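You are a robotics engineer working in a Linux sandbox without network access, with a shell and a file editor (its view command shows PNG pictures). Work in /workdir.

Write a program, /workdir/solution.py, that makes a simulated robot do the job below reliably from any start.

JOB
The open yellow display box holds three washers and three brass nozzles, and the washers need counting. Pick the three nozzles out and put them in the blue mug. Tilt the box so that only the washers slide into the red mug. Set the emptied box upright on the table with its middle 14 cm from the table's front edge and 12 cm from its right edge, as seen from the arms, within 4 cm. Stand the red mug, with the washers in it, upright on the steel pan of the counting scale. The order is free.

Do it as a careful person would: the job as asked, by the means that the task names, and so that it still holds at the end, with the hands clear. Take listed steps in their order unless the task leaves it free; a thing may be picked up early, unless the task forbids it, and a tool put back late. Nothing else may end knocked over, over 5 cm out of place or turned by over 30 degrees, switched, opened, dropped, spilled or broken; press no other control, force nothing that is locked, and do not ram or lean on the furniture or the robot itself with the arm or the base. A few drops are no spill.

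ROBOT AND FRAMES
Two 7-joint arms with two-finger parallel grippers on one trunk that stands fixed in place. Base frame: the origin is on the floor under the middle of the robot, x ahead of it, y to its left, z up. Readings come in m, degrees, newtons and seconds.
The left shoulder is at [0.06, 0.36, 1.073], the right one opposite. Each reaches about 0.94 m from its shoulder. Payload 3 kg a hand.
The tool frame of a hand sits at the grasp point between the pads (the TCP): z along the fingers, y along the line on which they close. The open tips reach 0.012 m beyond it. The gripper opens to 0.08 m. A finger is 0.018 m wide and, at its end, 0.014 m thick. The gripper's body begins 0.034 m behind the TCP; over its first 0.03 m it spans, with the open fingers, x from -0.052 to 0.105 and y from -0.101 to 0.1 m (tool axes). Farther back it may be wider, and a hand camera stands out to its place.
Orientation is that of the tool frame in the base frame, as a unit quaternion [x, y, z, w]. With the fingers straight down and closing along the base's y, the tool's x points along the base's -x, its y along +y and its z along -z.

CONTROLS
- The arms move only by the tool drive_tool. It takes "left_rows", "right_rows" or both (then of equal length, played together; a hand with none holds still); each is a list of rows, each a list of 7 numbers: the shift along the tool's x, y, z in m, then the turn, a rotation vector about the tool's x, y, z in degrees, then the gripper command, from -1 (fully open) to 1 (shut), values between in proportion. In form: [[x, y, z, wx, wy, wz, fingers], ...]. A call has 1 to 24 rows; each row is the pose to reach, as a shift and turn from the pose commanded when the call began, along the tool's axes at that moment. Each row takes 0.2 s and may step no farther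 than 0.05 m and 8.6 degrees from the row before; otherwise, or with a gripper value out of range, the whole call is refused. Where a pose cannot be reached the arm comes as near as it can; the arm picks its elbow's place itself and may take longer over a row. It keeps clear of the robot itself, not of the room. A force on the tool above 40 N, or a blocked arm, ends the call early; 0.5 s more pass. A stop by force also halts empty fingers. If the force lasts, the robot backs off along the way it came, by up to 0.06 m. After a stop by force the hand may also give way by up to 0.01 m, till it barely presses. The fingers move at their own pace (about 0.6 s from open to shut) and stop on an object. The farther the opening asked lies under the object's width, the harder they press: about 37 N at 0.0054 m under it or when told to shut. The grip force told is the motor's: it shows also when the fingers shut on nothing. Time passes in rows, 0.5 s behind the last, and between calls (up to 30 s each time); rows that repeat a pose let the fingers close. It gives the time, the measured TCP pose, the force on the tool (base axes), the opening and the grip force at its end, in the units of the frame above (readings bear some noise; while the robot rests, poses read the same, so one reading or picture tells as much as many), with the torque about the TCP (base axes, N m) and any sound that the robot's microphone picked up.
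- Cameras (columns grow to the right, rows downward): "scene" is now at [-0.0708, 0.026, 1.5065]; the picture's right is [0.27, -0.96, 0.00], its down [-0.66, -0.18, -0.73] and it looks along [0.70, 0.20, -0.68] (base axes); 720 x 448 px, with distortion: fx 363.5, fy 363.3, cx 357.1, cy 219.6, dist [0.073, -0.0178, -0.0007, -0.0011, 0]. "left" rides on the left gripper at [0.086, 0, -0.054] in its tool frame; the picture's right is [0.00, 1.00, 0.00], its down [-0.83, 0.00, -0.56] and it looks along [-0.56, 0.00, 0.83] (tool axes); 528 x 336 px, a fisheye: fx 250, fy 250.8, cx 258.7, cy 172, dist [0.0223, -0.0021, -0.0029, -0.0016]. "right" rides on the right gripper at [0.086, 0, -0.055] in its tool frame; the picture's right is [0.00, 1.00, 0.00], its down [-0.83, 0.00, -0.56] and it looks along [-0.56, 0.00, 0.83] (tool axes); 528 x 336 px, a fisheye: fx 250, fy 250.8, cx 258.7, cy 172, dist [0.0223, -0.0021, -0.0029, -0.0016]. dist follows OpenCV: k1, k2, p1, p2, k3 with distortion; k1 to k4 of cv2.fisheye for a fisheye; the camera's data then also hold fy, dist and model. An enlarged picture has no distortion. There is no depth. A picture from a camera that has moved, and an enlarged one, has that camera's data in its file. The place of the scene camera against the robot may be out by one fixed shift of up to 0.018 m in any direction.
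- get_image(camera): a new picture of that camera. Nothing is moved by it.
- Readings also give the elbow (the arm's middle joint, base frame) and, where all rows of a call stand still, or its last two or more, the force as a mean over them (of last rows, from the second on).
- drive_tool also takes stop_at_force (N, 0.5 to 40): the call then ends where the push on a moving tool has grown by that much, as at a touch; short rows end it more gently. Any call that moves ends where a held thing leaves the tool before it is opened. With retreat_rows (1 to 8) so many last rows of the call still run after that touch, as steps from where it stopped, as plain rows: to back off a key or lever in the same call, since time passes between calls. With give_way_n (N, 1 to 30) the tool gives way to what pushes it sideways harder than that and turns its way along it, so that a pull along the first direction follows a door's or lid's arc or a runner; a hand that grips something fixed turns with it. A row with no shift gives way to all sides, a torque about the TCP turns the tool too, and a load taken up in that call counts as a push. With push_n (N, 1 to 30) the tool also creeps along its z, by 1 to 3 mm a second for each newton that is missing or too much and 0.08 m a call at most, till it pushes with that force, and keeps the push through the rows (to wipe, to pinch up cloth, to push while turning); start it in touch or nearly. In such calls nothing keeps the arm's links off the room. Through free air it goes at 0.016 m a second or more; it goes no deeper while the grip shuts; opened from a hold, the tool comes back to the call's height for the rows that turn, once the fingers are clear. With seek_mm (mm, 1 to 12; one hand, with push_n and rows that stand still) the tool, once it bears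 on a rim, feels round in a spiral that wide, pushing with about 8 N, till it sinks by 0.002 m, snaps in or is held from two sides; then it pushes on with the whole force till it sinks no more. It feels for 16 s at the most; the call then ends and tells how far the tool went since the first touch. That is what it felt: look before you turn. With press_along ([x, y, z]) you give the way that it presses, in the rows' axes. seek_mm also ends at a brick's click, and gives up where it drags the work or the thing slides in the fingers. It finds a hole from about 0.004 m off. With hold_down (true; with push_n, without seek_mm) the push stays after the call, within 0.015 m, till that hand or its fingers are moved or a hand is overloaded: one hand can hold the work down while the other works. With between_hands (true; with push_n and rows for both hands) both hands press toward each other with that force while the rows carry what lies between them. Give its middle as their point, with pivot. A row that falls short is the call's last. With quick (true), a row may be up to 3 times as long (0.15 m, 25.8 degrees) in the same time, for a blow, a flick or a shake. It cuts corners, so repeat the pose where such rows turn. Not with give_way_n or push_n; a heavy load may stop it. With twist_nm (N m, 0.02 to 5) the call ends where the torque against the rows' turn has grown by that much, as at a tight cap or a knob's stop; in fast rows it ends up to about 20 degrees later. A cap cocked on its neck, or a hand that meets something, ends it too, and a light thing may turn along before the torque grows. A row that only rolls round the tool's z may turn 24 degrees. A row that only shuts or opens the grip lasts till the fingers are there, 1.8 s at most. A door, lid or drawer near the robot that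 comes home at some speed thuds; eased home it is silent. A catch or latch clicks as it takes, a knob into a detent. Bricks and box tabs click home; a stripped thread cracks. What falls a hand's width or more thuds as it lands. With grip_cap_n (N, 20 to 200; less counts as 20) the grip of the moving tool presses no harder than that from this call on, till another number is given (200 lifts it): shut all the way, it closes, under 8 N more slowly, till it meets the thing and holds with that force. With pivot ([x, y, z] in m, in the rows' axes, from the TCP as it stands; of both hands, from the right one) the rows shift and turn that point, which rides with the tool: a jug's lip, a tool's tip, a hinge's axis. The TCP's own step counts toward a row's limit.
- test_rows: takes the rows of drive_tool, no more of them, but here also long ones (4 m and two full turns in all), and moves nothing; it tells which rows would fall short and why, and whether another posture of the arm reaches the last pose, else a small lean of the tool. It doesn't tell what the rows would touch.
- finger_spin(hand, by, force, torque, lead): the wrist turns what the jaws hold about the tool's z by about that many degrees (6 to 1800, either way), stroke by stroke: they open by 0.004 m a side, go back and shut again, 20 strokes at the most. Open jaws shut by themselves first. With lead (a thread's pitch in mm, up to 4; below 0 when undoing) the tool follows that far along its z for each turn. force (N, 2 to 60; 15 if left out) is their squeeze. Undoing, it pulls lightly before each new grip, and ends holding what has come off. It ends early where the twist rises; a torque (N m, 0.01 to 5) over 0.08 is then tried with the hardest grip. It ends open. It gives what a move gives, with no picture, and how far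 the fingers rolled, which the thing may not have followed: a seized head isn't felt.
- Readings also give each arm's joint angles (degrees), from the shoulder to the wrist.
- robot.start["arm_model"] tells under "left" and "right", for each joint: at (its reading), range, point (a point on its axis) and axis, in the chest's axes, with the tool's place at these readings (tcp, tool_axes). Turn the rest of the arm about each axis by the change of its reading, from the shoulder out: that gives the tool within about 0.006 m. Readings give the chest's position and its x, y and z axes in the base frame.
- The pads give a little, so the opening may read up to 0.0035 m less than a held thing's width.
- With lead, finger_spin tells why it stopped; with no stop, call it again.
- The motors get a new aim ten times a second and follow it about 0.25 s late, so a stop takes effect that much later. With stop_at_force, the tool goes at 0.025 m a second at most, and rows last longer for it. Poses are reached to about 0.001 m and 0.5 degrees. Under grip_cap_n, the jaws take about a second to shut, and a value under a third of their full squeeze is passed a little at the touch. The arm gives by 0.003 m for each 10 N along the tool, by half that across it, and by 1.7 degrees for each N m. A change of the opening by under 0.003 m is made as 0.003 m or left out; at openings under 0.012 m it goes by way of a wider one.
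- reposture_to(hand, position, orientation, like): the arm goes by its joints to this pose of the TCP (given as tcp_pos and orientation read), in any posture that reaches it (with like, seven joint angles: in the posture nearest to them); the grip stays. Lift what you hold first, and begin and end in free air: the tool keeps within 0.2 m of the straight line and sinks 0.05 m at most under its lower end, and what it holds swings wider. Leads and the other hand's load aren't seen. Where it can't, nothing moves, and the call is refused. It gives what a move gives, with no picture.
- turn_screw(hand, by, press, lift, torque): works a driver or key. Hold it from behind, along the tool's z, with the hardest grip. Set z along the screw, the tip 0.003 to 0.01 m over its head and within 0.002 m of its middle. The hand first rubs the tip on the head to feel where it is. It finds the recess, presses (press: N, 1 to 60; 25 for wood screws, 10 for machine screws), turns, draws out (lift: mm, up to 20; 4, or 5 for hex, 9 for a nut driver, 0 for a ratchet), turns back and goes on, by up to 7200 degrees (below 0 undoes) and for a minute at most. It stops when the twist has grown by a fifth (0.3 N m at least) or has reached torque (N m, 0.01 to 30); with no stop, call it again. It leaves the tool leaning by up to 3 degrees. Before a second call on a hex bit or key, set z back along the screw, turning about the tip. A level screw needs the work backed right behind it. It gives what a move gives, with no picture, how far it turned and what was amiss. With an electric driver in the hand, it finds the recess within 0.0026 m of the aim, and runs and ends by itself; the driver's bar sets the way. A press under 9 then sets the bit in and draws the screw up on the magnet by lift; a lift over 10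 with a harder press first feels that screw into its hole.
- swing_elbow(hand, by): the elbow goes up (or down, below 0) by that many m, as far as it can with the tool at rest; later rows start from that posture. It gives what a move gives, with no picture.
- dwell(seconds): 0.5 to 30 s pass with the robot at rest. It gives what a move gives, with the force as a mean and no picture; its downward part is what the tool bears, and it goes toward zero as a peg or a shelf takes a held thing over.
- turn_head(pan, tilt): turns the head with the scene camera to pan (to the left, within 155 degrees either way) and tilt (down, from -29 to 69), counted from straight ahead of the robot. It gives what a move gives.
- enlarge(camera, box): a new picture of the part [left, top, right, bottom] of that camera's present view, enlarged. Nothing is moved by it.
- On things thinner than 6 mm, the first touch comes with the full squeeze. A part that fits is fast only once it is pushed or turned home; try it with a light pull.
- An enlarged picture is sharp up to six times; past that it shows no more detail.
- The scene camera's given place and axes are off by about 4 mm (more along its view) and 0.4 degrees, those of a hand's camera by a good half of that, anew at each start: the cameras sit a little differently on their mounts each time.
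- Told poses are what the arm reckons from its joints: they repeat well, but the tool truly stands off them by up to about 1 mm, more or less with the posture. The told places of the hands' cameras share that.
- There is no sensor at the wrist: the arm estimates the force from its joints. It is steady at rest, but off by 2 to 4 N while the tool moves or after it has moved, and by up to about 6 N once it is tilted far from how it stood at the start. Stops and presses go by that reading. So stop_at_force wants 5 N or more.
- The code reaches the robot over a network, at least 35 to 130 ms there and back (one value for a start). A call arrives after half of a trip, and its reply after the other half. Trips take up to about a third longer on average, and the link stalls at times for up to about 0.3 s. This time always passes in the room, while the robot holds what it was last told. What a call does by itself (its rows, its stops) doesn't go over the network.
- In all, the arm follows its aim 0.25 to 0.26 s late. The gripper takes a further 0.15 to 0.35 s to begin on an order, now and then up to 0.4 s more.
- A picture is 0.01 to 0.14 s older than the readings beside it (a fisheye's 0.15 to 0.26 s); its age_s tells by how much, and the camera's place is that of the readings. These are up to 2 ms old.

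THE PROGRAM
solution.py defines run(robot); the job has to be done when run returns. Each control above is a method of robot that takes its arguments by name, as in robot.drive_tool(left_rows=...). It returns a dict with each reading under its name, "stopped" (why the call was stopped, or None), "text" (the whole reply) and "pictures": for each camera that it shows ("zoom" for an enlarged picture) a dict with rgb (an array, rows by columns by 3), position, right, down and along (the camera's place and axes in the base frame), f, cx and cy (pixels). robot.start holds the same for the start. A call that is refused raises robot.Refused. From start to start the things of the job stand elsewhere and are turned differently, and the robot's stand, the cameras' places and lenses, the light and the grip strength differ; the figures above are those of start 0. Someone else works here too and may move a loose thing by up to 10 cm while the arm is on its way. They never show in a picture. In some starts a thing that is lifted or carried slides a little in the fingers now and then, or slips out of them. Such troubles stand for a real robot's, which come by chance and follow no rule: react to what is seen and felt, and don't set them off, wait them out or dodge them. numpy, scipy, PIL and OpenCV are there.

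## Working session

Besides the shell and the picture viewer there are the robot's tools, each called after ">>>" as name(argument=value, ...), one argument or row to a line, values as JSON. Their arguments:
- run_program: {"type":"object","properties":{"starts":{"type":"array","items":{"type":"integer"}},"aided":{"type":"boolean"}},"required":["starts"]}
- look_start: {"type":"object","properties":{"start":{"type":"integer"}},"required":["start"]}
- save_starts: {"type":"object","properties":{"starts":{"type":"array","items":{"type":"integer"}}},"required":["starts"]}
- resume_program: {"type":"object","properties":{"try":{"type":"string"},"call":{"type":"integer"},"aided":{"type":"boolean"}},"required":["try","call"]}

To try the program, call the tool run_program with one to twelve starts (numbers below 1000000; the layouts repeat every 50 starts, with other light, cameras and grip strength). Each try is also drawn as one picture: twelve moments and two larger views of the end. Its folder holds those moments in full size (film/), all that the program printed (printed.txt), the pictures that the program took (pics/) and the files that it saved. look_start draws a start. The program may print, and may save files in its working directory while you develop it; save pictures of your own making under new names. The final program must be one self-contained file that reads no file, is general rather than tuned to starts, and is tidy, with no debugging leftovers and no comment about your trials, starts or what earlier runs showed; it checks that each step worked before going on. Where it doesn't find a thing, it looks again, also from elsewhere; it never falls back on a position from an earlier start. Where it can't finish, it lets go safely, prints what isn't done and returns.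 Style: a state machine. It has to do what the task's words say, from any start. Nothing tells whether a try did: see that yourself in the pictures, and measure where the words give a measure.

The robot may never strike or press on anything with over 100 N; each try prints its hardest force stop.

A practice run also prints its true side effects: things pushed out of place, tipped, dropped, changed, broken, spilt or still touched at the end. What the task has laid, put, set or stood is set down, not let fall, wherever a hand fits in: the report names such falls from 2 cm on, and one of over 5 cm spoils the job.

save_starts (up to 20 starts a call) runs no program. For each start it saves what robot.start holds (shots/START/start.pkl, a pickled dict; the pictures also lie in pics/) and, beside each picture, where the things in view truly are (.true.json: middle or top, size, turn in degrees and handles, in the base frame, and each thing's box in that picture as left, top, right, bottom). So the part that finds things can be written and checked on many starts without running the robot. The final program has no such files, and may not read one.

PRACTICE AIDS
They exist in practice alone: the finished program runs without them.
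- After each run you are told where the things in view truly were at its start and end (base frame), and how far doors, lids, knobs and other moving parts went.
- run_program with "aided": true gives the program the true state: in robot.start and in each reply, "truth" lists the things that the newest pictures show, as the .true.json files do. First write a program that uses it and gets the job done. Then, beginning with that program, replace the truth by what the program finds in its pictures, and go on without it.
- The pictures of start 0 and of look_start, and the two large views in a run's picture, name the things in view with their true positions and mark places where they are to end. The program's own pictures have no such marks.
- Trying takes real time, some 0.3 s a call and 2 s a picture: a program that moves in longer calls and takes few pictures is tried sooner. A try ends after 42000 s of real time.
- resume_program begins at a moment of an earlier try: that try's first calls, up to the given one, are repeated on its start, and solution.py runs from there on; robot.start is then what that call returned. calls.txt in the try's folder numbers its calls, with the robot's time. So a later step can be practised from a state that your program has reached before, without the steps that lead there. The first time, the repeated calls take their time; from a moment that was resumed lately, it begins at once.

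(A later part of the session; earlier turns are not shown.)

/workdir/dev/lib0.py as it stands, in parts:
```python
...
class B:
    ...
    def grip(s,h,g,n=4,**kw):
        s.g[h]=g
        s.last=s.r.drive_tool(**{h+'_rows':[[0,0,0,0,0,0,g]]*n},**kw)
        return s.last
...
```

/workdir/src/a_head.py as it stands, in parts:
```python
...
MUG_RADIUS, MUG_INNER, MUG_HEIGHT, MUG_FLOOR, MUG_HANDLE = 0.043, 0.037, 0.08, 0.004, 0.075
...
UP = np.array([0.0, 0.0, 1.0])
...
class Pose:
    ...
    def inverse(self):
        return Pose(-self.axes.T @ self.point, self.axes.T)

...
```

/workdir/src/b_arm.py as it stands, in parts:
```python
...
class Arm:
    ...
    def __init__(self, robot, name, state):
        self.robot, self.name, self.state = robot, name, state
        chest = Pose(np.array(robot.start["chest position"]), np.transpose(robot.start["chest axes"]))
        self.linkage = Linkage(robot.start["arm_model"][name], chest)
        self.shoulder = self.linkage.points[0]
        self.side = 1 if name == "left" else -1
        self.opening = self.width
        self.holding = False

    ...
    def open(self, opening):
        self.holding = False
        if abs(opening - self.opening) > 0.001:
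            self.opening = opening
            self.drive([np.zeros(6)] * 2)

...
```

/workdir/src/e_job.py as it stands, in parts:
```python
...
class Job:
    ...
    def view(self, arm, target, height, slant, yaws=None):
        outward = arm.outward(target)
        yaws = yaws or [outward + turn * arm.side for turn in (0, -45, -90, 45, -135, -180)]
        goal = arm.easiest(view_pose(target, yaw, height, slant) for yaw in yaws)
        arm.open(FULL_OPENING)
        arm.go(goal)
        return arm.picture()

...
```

View /workdir/dev/m.png

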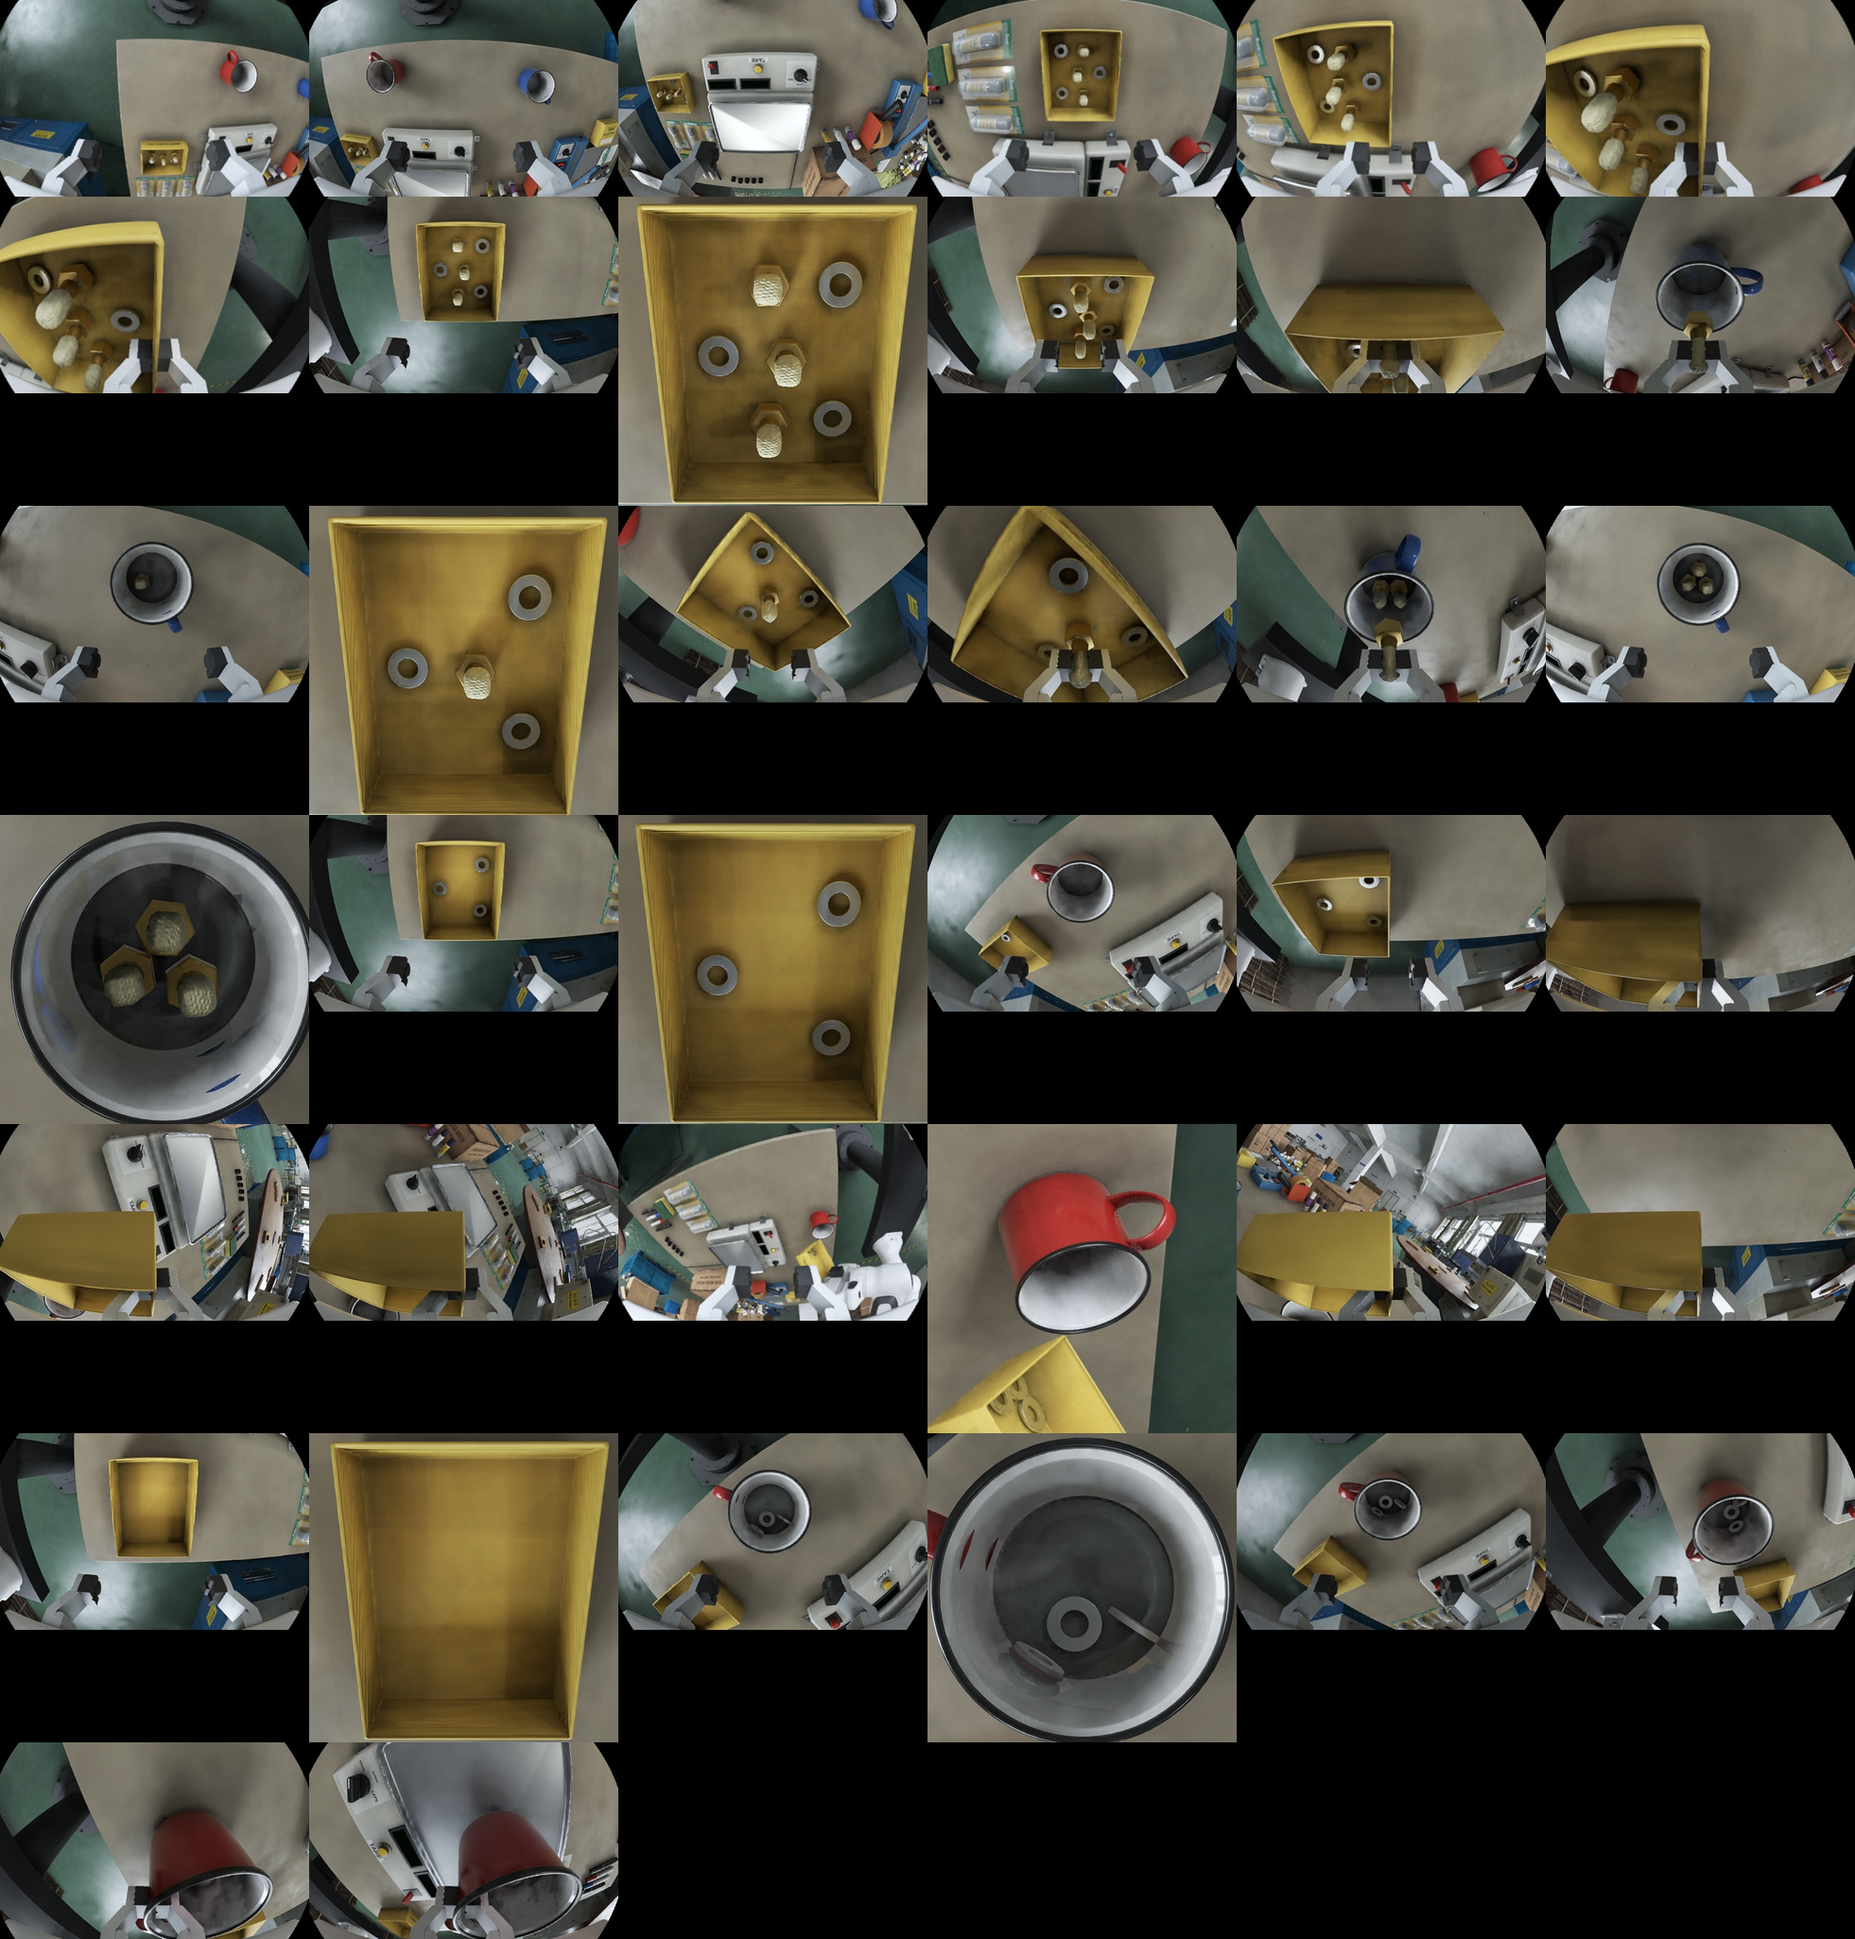

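>>> run_program(
  starts=[1,2,3,4,5,6,7,8],
  aided=true,
)

```text
start 1: the program crashed; ended at 258 s after 145 calls; force stops 0; side effects: none; picture: runs/008_start1/film.png
truly, at the start (base frame, m): glue nozzle middle [0.775, -0.07, 0.766], turned 90.0 degrees; enamel mug middle [0.551, 0.356, 0.78], turned 66.0 degrees; glue nozzle middle [0.785, -0.11, 0.766], turned 90.0 degrees; glue nozzle middle [0.775, -0.15, 0.766], turned 90.0 degrees; display box middle [0.78, -0.11, 0.765], turned -90.0 degrees; enamel mug middle [0.487, 0.088, 0.78], turned 52.0 degrees; washer middle [0.815, -0.07, 0.745], turned 90.0 degrees; packing table middle [0.9, 0.57, 0.37], turned 90.0 degrees; scale pan top [0.875, 0.19, 0.82], turned -90.0 degrees
truly, at the end (base frame, m): enamel mug middle [0.55, 0.35, 0.78], turned 63.0 degrees; glue nozzle middle [0.551, 0.346, 0.766], turned 126.0 degrees; display box middle [0.539, -0.129, 0.765], turned -90.0 degrees; enamel mug middle [0.887, 0.199, 0.86], turned 41.0 degrees; washer middle [0.852, 0.182, 0.83], turned -88.0 degrees; washer middle [0.858, 0.186, 0.827], turned 93.0 degrees; washer middle [0.865, 0.175, 0.825], turned 50.0 degrees; packing table middle [0.9, 0.57, 0.37], turned 90.0 degrees; scale pan top [0.875, 0.19, 0.819], turned -90.0 degrees; counting scale pan middle [0.875, 0.19, 0.818], slid to 0.0023 (shut 0.0, open 0.016); counting scale tare button middle [0.704, 0.19, 0.796], slid to -0.0 (shut 0.0, open 0.004); counting scale article dial middle [0.72, 0.295, 0.801], turned to 0.0 degrees (shut 0.0, open 120.0); counting scale power switch middle [0.69, 0.075, 0.804], turned to -0.0 degrees (shut 0.0, open 56.0); glue stick middle [0.95, 0.42, 0.792], turned -117.0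 degrees; blister pack middle [0.99, 0.0, 0.756], turned -89.0 degrees; glue stick middle [0.95, 0.47, 0.792], turned -117.0 degrees
truly, parts that move: counting scale power switch turns from 0 (shut) to 56 (open) degrees: -0 at the start, -0 to -0 on the way, -0 at the end; counting scale tare button slides from 0 (shut) to 4 (open) mm: -0 at the start, -0 to -0 on the way, -0 at the end; counting scale article dial turns from 0 (shut) to 120 (open) degrees: 0 at the start, 0 to 0 on the way, 0 at the end; counting scale pan slides from 0 (shut) to 16 (open) mm: 1.5 at the start, 1.5 to 2.6 on the way, 2.3 at the end; table carton back flap turns from 90 (shut) to -30 (open) degrees: 90 at the start, 90 to 90 on the way, 90 at the end
state survey 1.1
state fetch_box 7.1
set down True [-3.e-04  0.e+00  1.e-04]
state move_nozzle 38.4
nozzle width 0.0092
in mug False [ 0.00048927 -0.00015129  0.00024113] 0.0092
state move_nozzle 75.4
nozzle width 0.0095
in mug False [-5.10206623e-05  1.60096255e-04  2.41134966e-04] 0.0086
state move_nozzle 107.9
nozzle width 0.0095
in mug True [-0.00024866 -0.00046686  0.00484113] 0.0084
state move_nozzle 146.1
state pour 151.1
pour plan 49.6086393749373 [-0.059  0.045  0.039] -154.29482648345936
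brink [ -9.6  13.1  58.4 132.2 -87.3  79.9 -90.8]
tilt 98 [  4.6  23.2  55.5 133.7 -95.4 105.7 -77.1] None
tilt 104 [ 10.7  27.3  52.6 133.1 -97.1 114.7 -73.4] None
tilt 110 [ 16.1  31.3  49.8 132.1 -98.  122.3 -70. ] None
tilt 116 [ 22.   36.3  46.3 129.9 -98.6 130.6 -66.4] None
tilt 122 [ 26.1  41.1  43.9 128.2 -99.7 138.  -63.5] None
set down True [-0.0004  0.0002  0.0061]
state carry_mug 229.8
set down True [ 0.00127908  0.00014025 -0.0004    ]
Traceback (most recent call last):
  File "solution.py", line 781, in run
    try: _run(p)
         ~~~~^^^
  File "solution.py", line 753, in run
    Job(robot).run()
    ~~~~~~~~~~~~~~^^
  File "solution.py", line 532, in run
    state = state()
  File "solution.py", line 747, in carry_mug
    wide = self.view(arm, (end @ grip.inverse()).point + MUG_HEIGHT * UP, 0.15, 25)
  File "solution.py", line 552, in view
    arm.go(goal)
    ~~~~~~^^^^^^
  File "solution.py", line 364, in go
    self.follow(self.route(goal, pace))
                ~~~~~~~~~~^^^^^^^^^^^^
  File "solution.py", line 311, in route
    for end in (start, goal) if end.point[2] < self.TRAVEL_Z - 0.005]
                                ^^^^^^^^^
AttributeError: 'NoneType' object has no attribute 'point'

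start 2: the program crashed; ended at 1 s after 2 calls; force stops 0; side effects: none; picture: runs/008_start2/film.png
truly, at the start (base frame, m): glue nozzle middle [0.725, -0.12, 0.766], turned 90.0 degrees; enamel mug middle [0.594, 0.417, 0.78], turned 74.0 degrees; glue nozzle middle [0.735, -0.16, 0.766], turned 90.0 degrees; glue nozzle middle [0.725, -0.2, 0.766], turned 90.0 degrees; display box middle [0.73, -0.16, 0.765], turned -90.0 degrees; enamel mug middle [0.564, 0.178, 0.78], turned 95.0 degrees; packing table middle [0.85, 0.52, 0.37], turned 90.0 degrees; scale pan top [0.825, 0.14, 0.82], turned -90.0 degrees; counting scale tare button middle [0.654, 0.14, 0.796], slid to -0.0 (shut 0.0, open 0.004); counting scale article dial middle [0.67, 0.245, 0.801], turned to 0.0 degrees (shut 0.0, open 120.0); counting scale power switch middle [0.64, 0.025, 0.804], turned to -0.0 degrees (shut 0.0, open 56.0)
truly, at the end (base frame, m): glue nozzle middle [0.725, -0.12, 0.766], turned 90.0 degrees; enamel mug middle [0.594, 0.417, 0.78], turned 74.0 degrees; glue nozzle middle [0.735, -0.16, 0.766], turned 90.0 degrees; glue nozzle middle [0.725, -0.2, 0.766], turned 90.0 degrees; display box middle [0.73, -0.16, 0.765], turned -90.0 degrees; enamel mug middle [0.564, 0.178, 0.78], turned 95.0 degrees; packing table middle [0.85, 0.52, 0.37], turned 90.0 degrees; scale pan top [0.825, 0.14, 0.82], turned -90.0 degrees; counting scale tare button middle [0.654, 0.14, 0.796], slid to -0.0 (shut 0.0, open 0.004); counting scale article dial middle [0.67, 0.245, 0.801], turned to 0.0 degrees (shut 0.0, open 120.0); counting scale power switch middle [0.64, 0.025, 0.804], turned to -0.0 degrees (shut 0.0, open 56.0)
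truly, parts that move: counting scale tare button slides from 0 (shut) to 4 (open) mm: -0 at the start, -0 to -0 on the way, -0 at the end; counting scale article dial turns from 0 (shut) to 120 (open) degrees: 0 at the start, 0 to 0 on the way, 0 at the end; counting scale power switch turns from 0 (shut) to 56 (open) degrees: -0 at the start, -0 to -0 on the way, -0 at the end
state survey 1.1
Traceback (most recent call last):
  File "solution.py", line 781, in run
    try: _run(p)
         ~~~~^^^
  File "solution.py", line 753, in run
    Job(robot).run()
    ~~~~~~~~~~~~~~^^
  File "solution.py", line 532, in run
    state = state()
  File "solution.py", line 556, in survey
    self.right.go(tool_pose([0.5, -0.2, 1.08], 0, 15))
    ~~~~~~~~~~~~~^^^^^^^^^^^^^^^^^^^^^^^^^^^^^^^^^^^^^
  File "solution.py", line 364, in go
    self.follow(self.route(goal, pace))
    ~~~~~~~~~~~^^^^^^^^^^^^^^^^^^^^^^^^
  File "solution.py", line 357, in follow
    if self.play(path):
       ~~~~~~~~~^^^^^^
  File "solution.py", line 349, in play
    if self.drive(limited(rows), **options):
       ~~~~~~~~~~^^^^^^^^^^^^^^^^^^^^^^^^^^
  File "solution.py", line 333, in drive
    reply = self.robot.drive_tool(**{self.name + "_rows": rows}, **options)
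  File "solution.py", line 776, in call
    r = getattr(s._r, name)(**kw); s._note(name, kw, r); return r
Refused: -1.0025 is not a number from -1 to 1

start 3: the program ran to its end; ended at 255 s after 146 calls; force stops 0; side effects: none; picture: runs/008_start3/film.png
truly, at the start (base frame, m): glue nozzle middle [0.725, -0.07, 0.766], turned 90.0 degrees; enamel mug middle [0.499, 0.251, 0.78], turned -167.0 degrees; glue nozzle middle [0.735, -0.11, 0.766], turned 90.0 degrees; glue nozzle middle [0.725, -0.15, 0.766], turned 90.0 degrees; display box middle [0.73, -0.11, 0.765], turned -90.0 degrees; enamel mug middle [0.553, 0.062, 0.78], turned -178.0 degrees; washer middle [0.765, -0.15, 0.745], turned 90.0 degrees; washer middle [0.695, -0.11, 0.745], turned 90.0 degrees; washer middle [0.765, -0.07, 0.745], turned 90.0 degrees; packing table middle [0.85, 0.57, 0.37], turned 90.0 degrees; scale pan top [0.825, 0.19, 0.82], turned -90.0 degrees; counting scale tare button middle [0.654, 0.19, 0.796], slid to -0.0 (shut 0.0, open 0.004); counting scale article dial middle [0.67, 0.295, 0.801], turned to 0.0 degrees (shut 0.0, open 120.0); counting scale power switch middle [0.64, 0.075, 0.804], turned to -0.0 degrees (shut 0.0, open 56.0); counting scale pan middle [0.825, 0.19, 0.819], slid to 0.0015 (shut 0.0, open 0.016)
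truly, at the end (base frame, m): glue nozzle middle [0.522, 0.246, 0.766], turned 119.0 degrees; enamel mug middle [0.501, 0.254, 0.78], turned -168.0 degrees; glue nozzle middle [0.497, 0.261, 0.766], turned 178.0 degrees; glue nozzle middle [0.523, 0.269, 0.766], turned 56.0 degrees; display box middle [0.49, -0.129, 0.765], turned -90.0 degrees; enamel mug middle [0.813, 0.18, 0.86], turned -143.0 degrees; washer middle [0.83, 0.169, 0.83], turned -24.0 degrees; washer middle [0.822, 0.176, 0.827], turned 160.0 degrees; washer middle [0.837, 0.168, 0.825], turned -158.0 degrees; packing table middle [0.85, 0.57, 0.37], turned 90.0 degrees; scale pan top [0.825, 0.19, 0.819], turned -90.0 degrees
truly, parts that move: counting scale tare button slides from 0 (shut) to 4 (open) mm: -0 at the start, -0 to -0 on the way, -0 at the end; counting scale article dial turns from 0 (shut) to 120 (open) degrees: 0 at the start, 0 to 0 on the way, 0 at the end; counting scale power switch turns from 0 (shut) to 56 (open) degrees: -0 at the start, -0 to -0 on the way, -0 at the end; counting scale pan slides from 0 (shut) to 16 (open) mm: 1.5 at the start, 1.5 to 2.7 on the way, 2.3 at the end
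state survey 1.1
state fetch_box 7.4
set down True [5.55111512e-17 1.00000000e-04 1.00000000e-04]
state move_nozzle 39.0
nozzle width 0.0093
in mug False [-0.00068662  0.00074095 -0.00015887] 0.0093
state move_nozzle 74.4
nozzle width 0.0094
in mug False [-0.00043963  0.00041959 -0.00025887] 0.0094
state move_nozzle 106.0
nozzle width 0.0094
in mug False [ 0.00045209 -0.00013203  0.00034113] 0.0094
state move_nozzle 141.1
state pour 145.6
pour plan 62.199844789044924 [-0.059  0.045  0.039] -135.28732764140014
brink [  7.1  29.2  40.8 108.5 -82.3  95.5 -92.7]
tilt 98 [ 20.6  36.6  35.6 106.2 -89.9 113.6 -84.2] None
   note 107 184.1 ['heard: thud']
tilt 104 [ 24.   40.   34.8 104.8 -92.5 120.1 -81.7] thud
   note 108 185.9 ['heard: thud']
tilt 110 [ 28.1  43.   32.7 103.2 -94.1 125.3 -80.3] thud
tilt 116 [ 32.4  46.9  30.1 100.7 -96.1 130.8 -78.5] thud
tilt 122 [ 36.4  51.   27.2  97.9 -98.1 135.9 -78. ] thud
set down True [ 5.e-04 -7.e-04  1.e-04]
state carry_mug 221.0
set down True [ 0.00077243 -0.00085517 -0.0003    ]

start 4: the program crashed; ended at 253 s after 145 calls; force stops 0; side effects: none; picture: runs/008_start4/film.png
truly, at the start (base frame, m): glue nozzle middle [0.775, -0.12, 0.766], turned 90.0 degrees; enamel mug middle [0.493, 0.358, 0.78], turned -90.0 degrees; glue nozzle middle [0.785, -0.16, 0.766], turned 90.0 degrees; glue nozzle middle [0.775, -0.2, 0.766], turned 90.0 degrees; display box middle [0.78, -0.16, 0.765], turned -90.0 degrees; enamel mug middle [0.626, 0.062, 0.78], turned 81.0 degrees; packing table middle [0.9, 0.52, 0.37], turned 90.0 degrees; scale pan top [0.875, 0.14, 0.82], turned -90.0 degrees; counting scale article dial middle [0.72, 0.245, 0.801], turned to 0.0 degrees (shut 0.0, open 120.0); counting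 scale tare button middle [0.704, 0.14, 0.796], slid to -0.0 (shut 0.0, open 0.004)
truly, at the end (base frame, m): enamel mug middle [0.494, 0.361, 0.78], turned -90.0 degrees; glue nozzle middle [0.5, 0.393, 0.766], turned 67.0 degrees; display box middle [0.541, -0.179, 0.765], turned -90.0 degrees; enamel mug middle [0.864, 0.16, 0.86], turned 81.0 degrees; washer middle [0.837, 0.144, 0.828], turned -173.0 degrees; washer middle [0.859, 0.15, 0.825], turned 130.0 degrees; washer middle [0.837, 0.138, 0.825], turned 161.0 degrees; packing table middle [0.9, 0.52, 0.37], turned 90.0 degrees; scale pan top [0.875, 0.14, 0.819], turned -90.0 degrees; counting scale pan middle [0.875, 0.14, 0.818], slid to 0.0023 (shut 0.0, open 0.016); counting scale tare button middle [0.704, 0.14, 0.796], slid to -0.0 (shut 0.0, open 0.004); counting scale article dial middle [0.72, 0.245, 0.801], turned to 0.0 degrees (shut 0.0, open 120.0); counting scale power switch middle [0.69, 0.025, 0.804], turned to -0.0 degrees (shut 0.0, open 56.0); glue stick middle [0.95, 0.37, 0.792], turned -117.0 degrees; blister pack middle [0.99, -0.05, 0.756], turned -89.0 degrees; glue stick middle [0.95, 0.42, 0.792], turned -117.0 degrees
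truly, parts that move: counting scale article dial turns from 0 (shut) to 120 (open) degrees: 0 at the start, 0 to 0 on the way, 0 at the end; counting scale tare button slides from 0 (shut) to 4 (open) mm: -0 at the start, -0 to -0 on the way, -0 at the end; counting scale power switch turns from 0 (shut) to 56 (open) degrees: -0 at the start, -0 to -0 on the way, -0 at the end; counting scale pan slides from 0 (shut) to 16 (open) mm: 1.5 at the start, 1.5 to 2.8 on the way, 2.3 at the end; bag sealer time dial turns from 0 (shut) to 140 (open) degrees: 0 at the start, 0 to 0 on the way, 0 at the end
state survey 1.1
state fetch_box 6.5
set down True [ 5.e-04  1.e-04 -2.e-04]
state move_nozzle 44.6
nozzle width 0.0089
in mug False [ 8.43372826e-05  2.13572563e-05 -3.58865034e-04] 0.0089
state move_nozzle 81.2
nozzle width 0.0092
in mug False [-6.86745652e-05  3.00000000e-04  1.41134966e-04] 0.0092
state move_nozzle 112.9
nozzle width 0.0089
in mug False [ 0.00038434 -0.00022136  0.00024113] 0.0089
state move_nozzle 149.7
state pour 154.8
pour plan 62.32661121189929 [-0.059  0.045  0.039] -134.1129596033571
brink [  4.4  41.3  46.8  95.4 -90.9 102.2 -97.4]
tilt 98 [ 17.9  46.2  39.3  93.8 -98.5 116.9 -89.9] None
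tilt 104 [  22.1   48.3   36.8   92.8 -101.   121.3  -88.8] None
   note 110 193.5 ['heard: thud, thud']
tilt 110 [  25.5   51.7   35.4   90.9 -104.   127.1  -87.4] thud, thud
tilt 116 [  29.6   54.7   32.4   89.  -106.4  131.3  -86.8] thud, thud
tilt 122 [  33.6   58.1   29.1   86.3 -108.7  135.5  -86.4] thud, thud
set down True [ 0.0003 -0.0002 -0.0003]
state carry_mug 227.6
set down True [ 0.00063304 -0.00017644 -0.0009    ]
Traceback (most recent call last):
  File "solution.py", line 781, in run
    try: _run(p)
         ~~~~^^^
  File "solution.py", line 753, in run
    Job(robot).run()
    ~~~~~~~~~~~~~~^^
  File "solution.py", line 532, in run
    state = state()
  File "solution.py", line 747, in carry_mug
    wide = self.view(arm, (end @ grip.inverse()).point + MUG_HEIGHT * UP, 0.15, 25)
  File "solution.py", line 552, in view
    arm.go(goal)
    ~~~~~~^^^^^^
  File "solution.py", line 364, in go
    self.follow(self.route(goal, pace))
                ~~~~~~~~~~^^^^^^^^^^^^
  File "solution.py", line 311, in route
    for end in (start, goal) if end.point[2] < self.TRAVEL_Z - 0.005]
                                ^^^^^^^^^
AttributeError: 'NoneType' object has no attribute 'point'

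start 5: the program ran to its end; ended at 265 s after 154 calls; force stops 0; side effects: none; picture: runs/008_start5/film.png
truly, at the start (base frame, m): glue nozzle middle [0.725, -0.12, 0.766], turned 90.0 degrees; enamel mug middle [0.481, 0.35, 0.78], turned -93.0 degrees; glue nozzle middle [0.735, -0.16, 0.766], turned 90.0 degrees; glue nozzle middle [0.725, -0.2, 0.766], turned 90.0 degrees; display box middle [0.73, -0.16, 0.765], turned -90.0 degrees; enamel mug middle [0.54, -0.039, 0.78], turned 168.0 degrees; washer middle [0.765, -0.2, 0.745], turned 90.0 degrees; washer middle [0.695, -0.16, 0.745], turned 90.0 degrees; washer middle [0.765, -0.12, 0.745], turned 90.0 degrees; packing table middle [0.85, 0.52, 0.37], turned 90.0 degrees; scale pan top [0.825, 0.14, 0.82], turned -90.0 degrees; counting scale article dial middle [0.67, 0.245, 0.801], turned to 0.0 degrees (shut 0.0, open 120.0); counting scale tare button middle [0.654, 0.14, 0.796], slid to -0.0 (shut 0.0, open 0.004); counting scale power switch middle [0.64, 0.025, 0.804], turned to -0.0 degrees (shut 0.0, open 56.0)
truly, at the end (base frame, m): glue nozzle middle [0.466, 0.098, 0.762], turned 73.0 degrees; enamel mug middle [0.479, 0.35, 0.78], turned -91.0 degrees; display box middle [0.489, -0.18, 0.765], turned -89.0 degrees; enamel mug middle [0.812, 0.131, 0.86], turned -149.0 degrees; washer middle [0.821, 0.114, 0.826], turned 7.0 degrees; washer middle [0.805, 0.132, 0.825], turned -49.0 degrees; washer middle [0.839, 0.128, 0.825], turned -165.0 degrees; packing table middle [0.85, 0.52, 0.37], turned 90.0 degrees; scale pan top [0.825, 0.14, 0.819], turned -90.0 degrees
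truly, parts that move: counting scale article dial turns from 0 (shut) to 120 (open) degrees: 0 at the start, 0 to 0 on the way, 0 at the end; counting scale tare button slides from 0 (shut) to 4 (open) mm: -0 at the start, -0 to -0 on the way, -0 at the end; counting scale power switch turns from 0 (shut) to 56 (open) degrees: -0 at the start, -0 to -0 on the way, -0 at the end; counting scale pan slides from 0 (shut) to 16 (open) mm: 1.5 at the start, 1.5 to 2.9 on the way, 2.3 at the end; bag sealer time dial turns from 0 (shut) to 140 (open) degrees: 0 at the start, 0 to 0 on the way, 0 at the end
state survey 1.1
state fetch_box 7.2
set down True [3.e-04 1.e-04 1.e-03]
state move_nozzle 38.7
nozzle width 0.0094
   note 35 54.5 ['stopped in row 4 (left hand): the held thing left the tool; the commanded pose is now the measured one']
TROUBLE the left hand lost what it held stopped in row 4 (left hand): the held thing left the tool; the commanded pose is now the measured one [ 0.4355 -0.1495  0.8583]
state move_nozzle 59.1
nozzle width 0.0094
in mug False [ 4.33959527e-05 -5.65280130e-05  1.41134966e-04] 0.0086
state move_nozzle 91.7
nozzle width 0.0094
in mug False [-0.00048873 -0.00016075 -0.00055887] 0.0094
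state move_nozzle 125.0
nozzle width 0.0094
   note 89 144.1 ['heard: thud', 'stopped in row 3 (left hand): the held thing left the tool; the commanded pose is now the measured one']
TROUBLE the left hand lost what it held stopped in row 3 (left hand): the held thing left the tool; the commanded pose is now the measured one [0.4677 0.1418 0.8793]
state move_nozzle 150.3
state pour 153.6
pour plan 61.997582326193935 [-0.059  0.045  0.039] -144.08058912686874
brink [ 14.3  40.1  46.4  96.9 -89.9 102.  -96.9]
tilt 98 [ 27.6  44.9  39.4  95.6 -97.5 116.5 -89.4] thud
   note 115 192.4 ['heard: thud']
tilt 104 [ 32.   47.5  36.7  94.1 -99.9 121.5 -87.6] thud
   note 116 194.2 ['heard: thud']
tilt 110 [  35.3   50.7   35.2   92.7 -103.2  127.   -86.8] thud
tilt 116 [  39.5   53.8   32.4   90.3 -105.3  131.5  -85.7] thud
tilt 122 [  43.6   57.4   29.1   87.6 -107.6  135.8  -85.7] thud
set down True [ 0.00017637 -0.00076345 -0.0006    ]
state carry_mug 230.0
set down True [ 1.79587991e-04 -8.33428977e-05 -4.00000000e-04]

start 6: the program crashed; ended at 1 s after 2 calls; force stops 0; side effects: none; picture: runs/008_start6/film.png
truly, at the start (base frame, m): glue nozzle middle [0.675, -0.12, 0.766], turned 90.0 degrees; enamel mug middle [0.431, 0.254, 0.78], turned -90.0 degrees; glue nozzle middle [0.685, -0.16, 0.766], turned 90.0 degrees; glue nozzle middle [0.675, -0.2, 0.766], turned 90.0 degrees; display box middle [0.68, -0.16, 0.765], turned -90.0 degrees; enamel mug middle [0.497, 0.046, 0.78], turned -131.0 degrees; washer middle [0.715, -0.2, 0.745], turned 90.0 degrees; washer middle [0.645, -0.16, 0.745], turned 90.0 degrees; washer middle [0.715, -0.12, 0.745], turned 90.0 degrees; packing table middle [0.8, 0.52, 0.37], turned 90.0 degrees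; scale pan top [0.775, 0.14, 0.82], turned -90.0 degrees; counting scale article dial middle [0.62, 0.245, 0.801], turned to 0.0 degrees (shut 0.0, open 120.0); counting scale tare button middle [0.604, 0.14, 0.796], slid to -0.0 (shut 0.0, open 0.004)
truly, at the end (base frame, m): glue nozzle middle [0.675, -0.12, 0.766], turned 90.0 degrees; enamel mug middle [0.431, 0.254, 0.78], turned -90.0 degrees; glue nozzle middle [0.685, -0.16, 0.766], turned 90.0 degrees; glue nozzle middle [0.675, -0.2, 0.766], turned 90.0 degrees; display box middle [0.68, -0.16, 0.765], turned -90.0 degrees; enamel mug middle [0.497, 0.046, 0.78], turned -131.0 degrees; washer middle [0.715, -0.2, 0.745], turned 90.0 degrees; washer middle [0.645, -0.16, 0.745], turned 90.0 degrees; washer middle [0.715, -0.12, 0.745], turned 90.0 degrees; packing table middle [0.8, 0.52, 0.37], turned 90.0 degrees; scale pan top [0.775, 0.14, 0.82], turned -90.0 degrees; counting scale article dial middle [0.62, 0.245, 0.801], turned to 0.0 degrees (shut 0.0, open 120.0); counting scale tare button middle [0.604, 0.14, 0.796], slid to -0.0 (shut 0.0, open 0.004)
truly, parts that move: counting scale article dial turns from 0 (shut) to 120 (open) degrees: 0 at the start, 0 to 0 on the way, 0 at the end; counting scale tare button slides from 0 (shut) to 4 (open) mm: -0 at the start, -0 to -0 on the way, -0 at the end
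state survey 1.1
Traceback (most recent call last):
  File "solution.py", line 781, in run
    try: _run(p)
         ~~~~^^^
  File "solution.py", line 753, in run
    Job(robot).run()
    ~~~~~~~~~~~~~~^^
  File "solution.py", line 532, in run
    state = state()
  File "solution.py", line 556, in survey
    self.right.go(tool_pose([0.5, -0.2, 1.08], 0, 15))
    ~~~~~~~~~~~~~^^^^^^^^^^^^^^^^^^^^^^^^^^^^^^^^^^^^^
  File "solution.py", line 364, in go
    self.follow(self.route(goal, pace))
    ~~~~~~~~~~~^^^^^^^^^^^^^^^^^^^^^^^^
  File "solution.py", line 357, in follow
    if self.play(path):
       ~~~~~~~~~^^^^^^
  File "solution.py", line 349, in play
    if self.drive(limited(rows), **options):
       ~~~~~~~~~~^^^^^^^^^^^^^^^^^^^^^^^^^^
  File "solution.py", line 333, in drive
    reply = self.robot.drive_tool(**{self.name + "_rows": rows}, **options)
  File "solution.py", line 776, in call
    r = getattr(s._r, name)(**kw); s._note(name, kw, r); return r
Refused: -1.0025 is not a number from -1 to 1

start 7: the program crashed; ended at 254 s after 144 calls; force stops 0; side effects: none; picture: runs/008_start7/film.png
truly, at the start (base frame, m): glue nozzle middle [0.775, -0.12, 0.766], turned 90.0 degrees; enamel mug middle [0.587, 0.288, 0.78], turned -104.0 degrees; glue nozzle middle [0.785, -0.16, 0.766], turned 90.0 degrees; glue nozzle middle [0.775, -0.2, 0.766], turned 90.0 degrees; display box middle [0.78, -0.16, 0.765], turned -90.0 degrees; enamel mug middle [0.546, 0.058, 0.78], turned -46.0 degrees; washer middle [0.815, -0.2, 0.745], turned 90.0 degrees; washer middle [0.815, -0.12, 0.745], turned 90.0 degrees; packing table middle [0.9, 0.52, 0.37], turned 90.0 degrees; scale pan top [0.875, 0.14, 0.82], turned -90.0 degrees; counting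 scale article dial middle [0.72, 0.245, 0.801], turned to 0.0 degrees (shut 0.0, open 120.0); counting scale tare button middle [0.704, 0.14, 0.796], slid to -0.0 (shut 0.0, open 0.004)
truly, at the end (base frame, m): glue nozzle middle [0.599, 0.294, 0.766], turned 119.0 degrees; enamel mug middle [0.587, 0.29, 0.78], turned -105.0 degrees; glue nozzle middle [0.579, 0.306, 0.766], turned -159.0 degrees; glue nozzle middle [0.604, 0.319, 0.766], turned 61.0 degrees; display box middle [0.541, -0.18, 0.765], turned -90.0 degrees; enamel mug middle [0.871, 0.134, 0.86], turned -46.0 degrees; washer middle [0.857, 0.154, 0.836], turned -112.0 degrees; washer middle [0.87, 0.168, 0.825], turned -1.0 degrees; washer middle [0.836, 0.143, 0.825], turned 76.0 degrees; packing table middle [0.9, 0.52, 0.37], turned 90.0 degrees; scale pan top [0.875, 0.14, 0.819], turned -90.0 degrees; counting scale pan middle [0.875, 0.14, 0.818], slid to 0.0023 (shut 0.0, open 0.016); counting scale tare button middle [0.704, 0.14, 0.796], slid to -0.0 (shut 0.0, open 0.004); counting scale article dial middle [0.72, 0.245, 0.801], turned to 0.0 degrees (shut 0.0, open 120.0); counting scale power switch middle [0.69, 0.025, 0.804], turned to -0.0 degrees (shut 0.0, open 56.0); glue stick middle [0.95, 0.37, 0.792], turned -117.0 degrees
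truly, parts that move: counting scale article dial turns from 0 (shut) to 120 (open) degrees: 0 at the start, 0 to 0 on the way, 0 at the end; counting scale tare button slides from 0 (shut) to 4 (open) mm: -0 at the start, -0 to -0 on the way, -0 at the end; counting scale power switch turns from 0 (shut) to 56 (open) degrees: -0 at the start, -0 to -0 on the way, -0 at the end; counting scale pan slides from 0 (shut) to 16 (open) mm: 1.5 at the start, 1.5 to 3.1 on the way, 2.3 at the end
state survey 1.1
state fetch_box 7.4
set down True [1.e-04 3.e-04 2.e-04]
state move_nozzle 46.5
nozzle width 0.0094
in mug False [ 3.93001976e-06 -6.49596548e-04  4.11349657e-05] 0.0079
state move_nozzle 82.2
nozzle width 0.009
in mug False [ 7.13250120e-04  6.14444796e-04 -5.88650343e-05] 0.009
state move_nozzle 114.7
nozzle width 0.0094
in mug True [0.00113747 0.00017309 0.00504113] 0.0079
state move_nozzle 151.9
state pour 156.8
pour plan 64.9568969218738 [0.059 0.045 0.039] -136.43676927087336
brink [ 17.    9.8  24.2 130.2 -91.6  67.    3.8]
tilt 98 [ 26.5  18.3  26.2 129.2 -97.   91.1   9.8] None
   note 109 192.3 ['heard: thud']
tilt 104 [ 30.2  22.2  25.7 128.7 -99.4  99.6  11.2] thud
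tilt 110 [  31.9   26.8   26.9  127.  -101.   107.6   11.5] thud
tilt 116 [  35.7   31.2   25.6  125.4 -102.4  115.1   12.5] thud
tilt 122 [  39.4   36.2   23.5  123.2 -104.3  122.1   12.5] thud
set down True [ 4.e-04  1.e-04 -1.e-04]
state carry_mug 226.1
set down True [ 0.00013421  0.00062791 -0.0013    ]
Traceback (most recent call last):
  File "solution.py", line 781, in run
    try: _run(p)
         ~~~~^^^
  File "solution.py", line 753, in run
    Job(robot).run()
    ~~~~~~~~~~~~~~^^
  File "solution.py", line 532, in run
    state = state()
  File "solution.py", line 747, in carry_mug
    wide = self.view(arm, (end @ grip.inverse()).point + MUG_HEIGHT * UP, 0.15, 25)
  File "solution.py", line 552, in view
    arm.go(goal)
    ~~~~~~^^^^^^
  File "solution.py", line 364, in go
    self.follow(self.route(goal, pace))
                ~~~~~~~~~~^^^^^^^^^^^^
  File "solution.py", line 311, in route
    for end in (start, goal) if end.point[2] < self.TRAVEL_Z - 0.005]
                                ^^^^^^^^^
AttributeError: 'NoneType' object has no attribute 'point'

start 8: the program ran to its end; ended at 258 s after 146 calls; force stops 0; side effects: none; picture: runs/008_start8/film.png
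truly, at the start (base frame, m): glue nozzle middle [0.725, -0.07, 0.766], turned 90.0 degrees; enamel mug middle [0.438, 0.227, 0.78], turned -156.0 degrees; glue nozzle middle [0.735, -0.11, 0.766], turned 90.0 degrees; glue nozzle middle [0.725, -0.15, 0.766], turned 90.0 degrees; display box middle [0.73, -0.11, 0.765], turned -90.0 degrees; enamel mug middle [0.581, 0.048, 0.78], turned 83.0 degrees; washer middle [0.765, -0.15, 0.745], turned 90.0 degrees; washer middle [0.695, -0.11, 0.745], turned 90.0 degrees; washer middle [0.765, -0.07, 0.745], turned 90.0 degrees; packing table middle [0.85, 0.57, 0.37], turned 90.0 degrees; scale pan top [0.825, 0.19, 0.82], turned -90.0 degrees; counting scale tare button middle [0.654, 0.19, 0.796], slid to -0.0 (shut 0.0, open 0.004); counting scale power switch middle [0.64, 0.075, 0.804], turned to -0.0 degrees (shut 0.0, open 56.0); counting scale article dial middle [0.67, 0.295, 0.801], turned to 0.0 degrees (shut 0.0, open 120.0)
truly, at the end (base frame, m): glue nozzle middle [0.46, 0.221, 0.766], turned 120.0 degrees; enamel mug middle [0.44, 0.226, 0.78], turned -155.0 degrees; glue nozzle middle [0.441, 0.234, 0.766], turned 180.0 degrees; glue nozzle middle [0.461, 0.244, 0.766], turned 61.0 degrees; display box middle [0.49, -0.13, 0.765], turned -90.0 degrees; enamel mug middle [0.831, 0.203, 0.86], turned 69.0 degrees; washer middle [0.795, 0.18, 0.835], turned -129.0 degrees; washer middle [0.81, 0.202, 0.825], turned -9.0 degrees; washer middle [0.821, 0.187, 0.827], turned -17.0 degrees; packing table middle [0.85, 0.57, 0.37], turned 90.0 degrees; scale pan top [0.825, 0.19, 0.819], turned -90.0 degrees
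truly, parts that move: counting scale tare button slides from 0 (shut) to 4 (open) mm: -0 at the start, -0 to -0 on the way, -0 at the end; counting scale power switch turns from 0 (shut) to 56 (open) degrees: -0 at the start, -0 to -0 on the way, -0 at the end; counting scale article dial turns from 0 (shut) to 120 (open) degrees: 0 at the start, 0 to 0 on the way, 0 at the end; counting scale pan slides from 0 (shut) to 16 (open) mm: 1.5 at the start, 1.5 to 2.5 on the way, 2.3 at the end
state survey 1.1
state fetch_box 7.7
set down True [ 0.0006  0.0005 -0.0004]
state move_nozzle 40.9
nozzle width 0.0088
in mug False [-0.00034823 -0.00025074  0.00054113] 0.0088
state move_nozzle 74.9
nozzle width 0.0088
in mug False [-0.00023541 -0.00014252 -0.00025887] 0.0088
state move_nozzle 107.0
nozzle width 0.0086
in mug False [ 0.00050724 -0.00033411  0.00044113] 0.0086
state move_nozzle 143.0
state pour 147.4
pour plan 62.23223397671207 [-0.059  0.045  0.039] -137.25886744293103
brink [  6.1  36.1  46.4 102.4 -87.3 100.6 -94.4]
tilt 98 [ 19.8  41.6  39.7 101.2 -95.  116.4 -86.7] None
   note 107 186.4 ['heard: thud']
tilt 104 [ 24.2  44.1  37.3  99.8 -97.1 121.6 -85.1] thud
   note 108 188.3 ['heard: thud']
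tilt 110 [  27.6   47.7   36.1   97.8 -100.   127.5  -83.3] thud
tilt 116 [  31.9   51.    33.1   95.8 -102.1  132.6  -82.3] thud
tilt 122 [  36.    54.6   30.1   93.2 -104.2  137.   -82. ] thud
set down True [ 6.e-04 -1.e-04  8.e-04]
state carry_mug 224.5
set down True [ 0.00037161 -0.00065886 -0.0004    ]
```

```bash
cd /workdir; cat > dev/slips.py <<'E'
import pickle,sys,numpy as np
from scipy.spatial.transform import Rotation as Rot
def things(e,n): return [t for t in e.get('truth') or [] if t['name']==n]
for d in sys.argv[1:]:
    try: L=pickle.load(open(d+'/log.pkl','rb'))
    except Exception as x: print(d,'no log'); continue
    out=[]; held={}; last={}; clock=0; S=None
    for i,e in enumerate(L):
        if 'left_tcp_pos' in e: S=e
        if S is None: continue
        holding=False
        for h in ('left','right'):
            p=np.array(S[h+'_tcp_pos']); R=Rot.from_quat(S[h+'_orientation']).as_matrix()
            if S[h+'_finger_force']>10 and S[h+'_gripper_width']>0.001:
                holding=True
                w=S[h+'_gripper_width']; st=[x for x in e['who'] if x in('carry_mug','pour','fetch_box','place_box','move_nozzle','take_box','bring_box')]
                n='enamel mug' if 'carry_mug' in st else 'glue nozzle' if w>0.005 else 'display box'
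                c=sorted(things(e,n),key=lambda t:np.linalg.norm(t['centre']-p))
                if not c or np.linalg.norm(c[0]['centre']-p)>(0.03 if 'nozzle' in n else 0.12): continue
                rel=R.T@(c[0]['centre']-p)*1000
                if h not in held: held[h]=rel; t0=S['clock']; held[h+'t']=t0
                elif np.linalg.norm(rel-held[h])>3.2:
                    out.append(f"  call {i} t={S['clock']} (+{S['clock']-held[h+'t']:.1f}) {n} slid {(rel-held[h]).round(0)} tilt {c[0]['tilt']} w {w} {st[-1:] }"); held[h]=rel
            else: held.pop(h,None)
        if 'left the tool' in str(e.get('stopped')): out.append(f"  call {i} t={S['clock']} LOST {[x for x in e['who'] if x not in ('drive','play','follow','move','go','call')][:2]}")
        for n in ('display box','enamel mug'):
            for t in things(e,n):
                c=np.array(t['centre']); known=last.setdefault(n,[])
                if not known or (n=='enamel mug' and len(known)<2 and np.linalg.norm(known[0]-c)>0.12): known.append(c); continue
                k=int(np.argmin([np.linalg.norm(x-c) for x in known])); dd=np.linalg.norm(known[k]-c)
                if dd>0.012 and not holding and not last.get('h'): out.append(f"  call {i} t={S['clock']} {n} moved {known[k]}->{c} yaw {t['yaw']} tilt {t['tilt']} {[x for x in e['who'] if x not in ('drive','play','follow','move','go','call')][:2]}")
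                known[k]=c
        last['h']=holding
    print(d); print('\n'.join(out))
E
python3 dev/slips.py runs/007_start0 runs/008_start[134578]; sed -i 's/self.opening = self.width$/self.opening = min(self.width, FULL_OPENING)/' src/b_arm.py; python3 - <<'E'
s=open('/workdir/src/e_job.py').read()
s=s.replace("wide = self.view(arm, (end @ grip.inverse()).point + MUG_HEIGHT * UP, 0.15, 25)","wide = self.view(arm, (end @ grip.inverse()).point + MUG_HEIGHT * UP, 0.15, 45)")
open('/workdir/src/e_job.py','w').write(s)
E
```

```text
runs/007_start0
  call 36 t=62.1 (+8.3) glue nozzle slid [0. 1. 4.] tilt 0 w 0.008 ['move_nozzle']
  call 77 t=132.5 (+4.4) glue nozzle slid [0. 1. 4.] tilt 1 w 0.008 ['move_nozzle']
runs/008_start1
  call 79 t=134.2 (+11.7) glue nozzle slid [-0.  0.  4.] tilt 2 w 0.0084 ['move_nozzle']
runs/008_start3

runs/008_start4

runs/008_start5
  call 35 t=54.5 LOST ['move_nozzle', 'run']
  call 49 t=77.6 (+7.8) glue nozzle slid [-0.  0.  4.] tilt 0 w 0.0086 ['move_nozzle']
  call 89 t=144.1 LOST ['move_nozzle', 'run']
runs/008_start7
  call 36 t=64.9 (+3.9) glue nozzle slid [-0. -0.  4.] tilt 0 w 0.0079 ['move_nozzle']
  call 77 t=135.8 (+7.8) glue nozzle slid [ 1. -0.  4.] tilt 0 w 0.0079 ['move_nozzle']
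runs/008_start8
```

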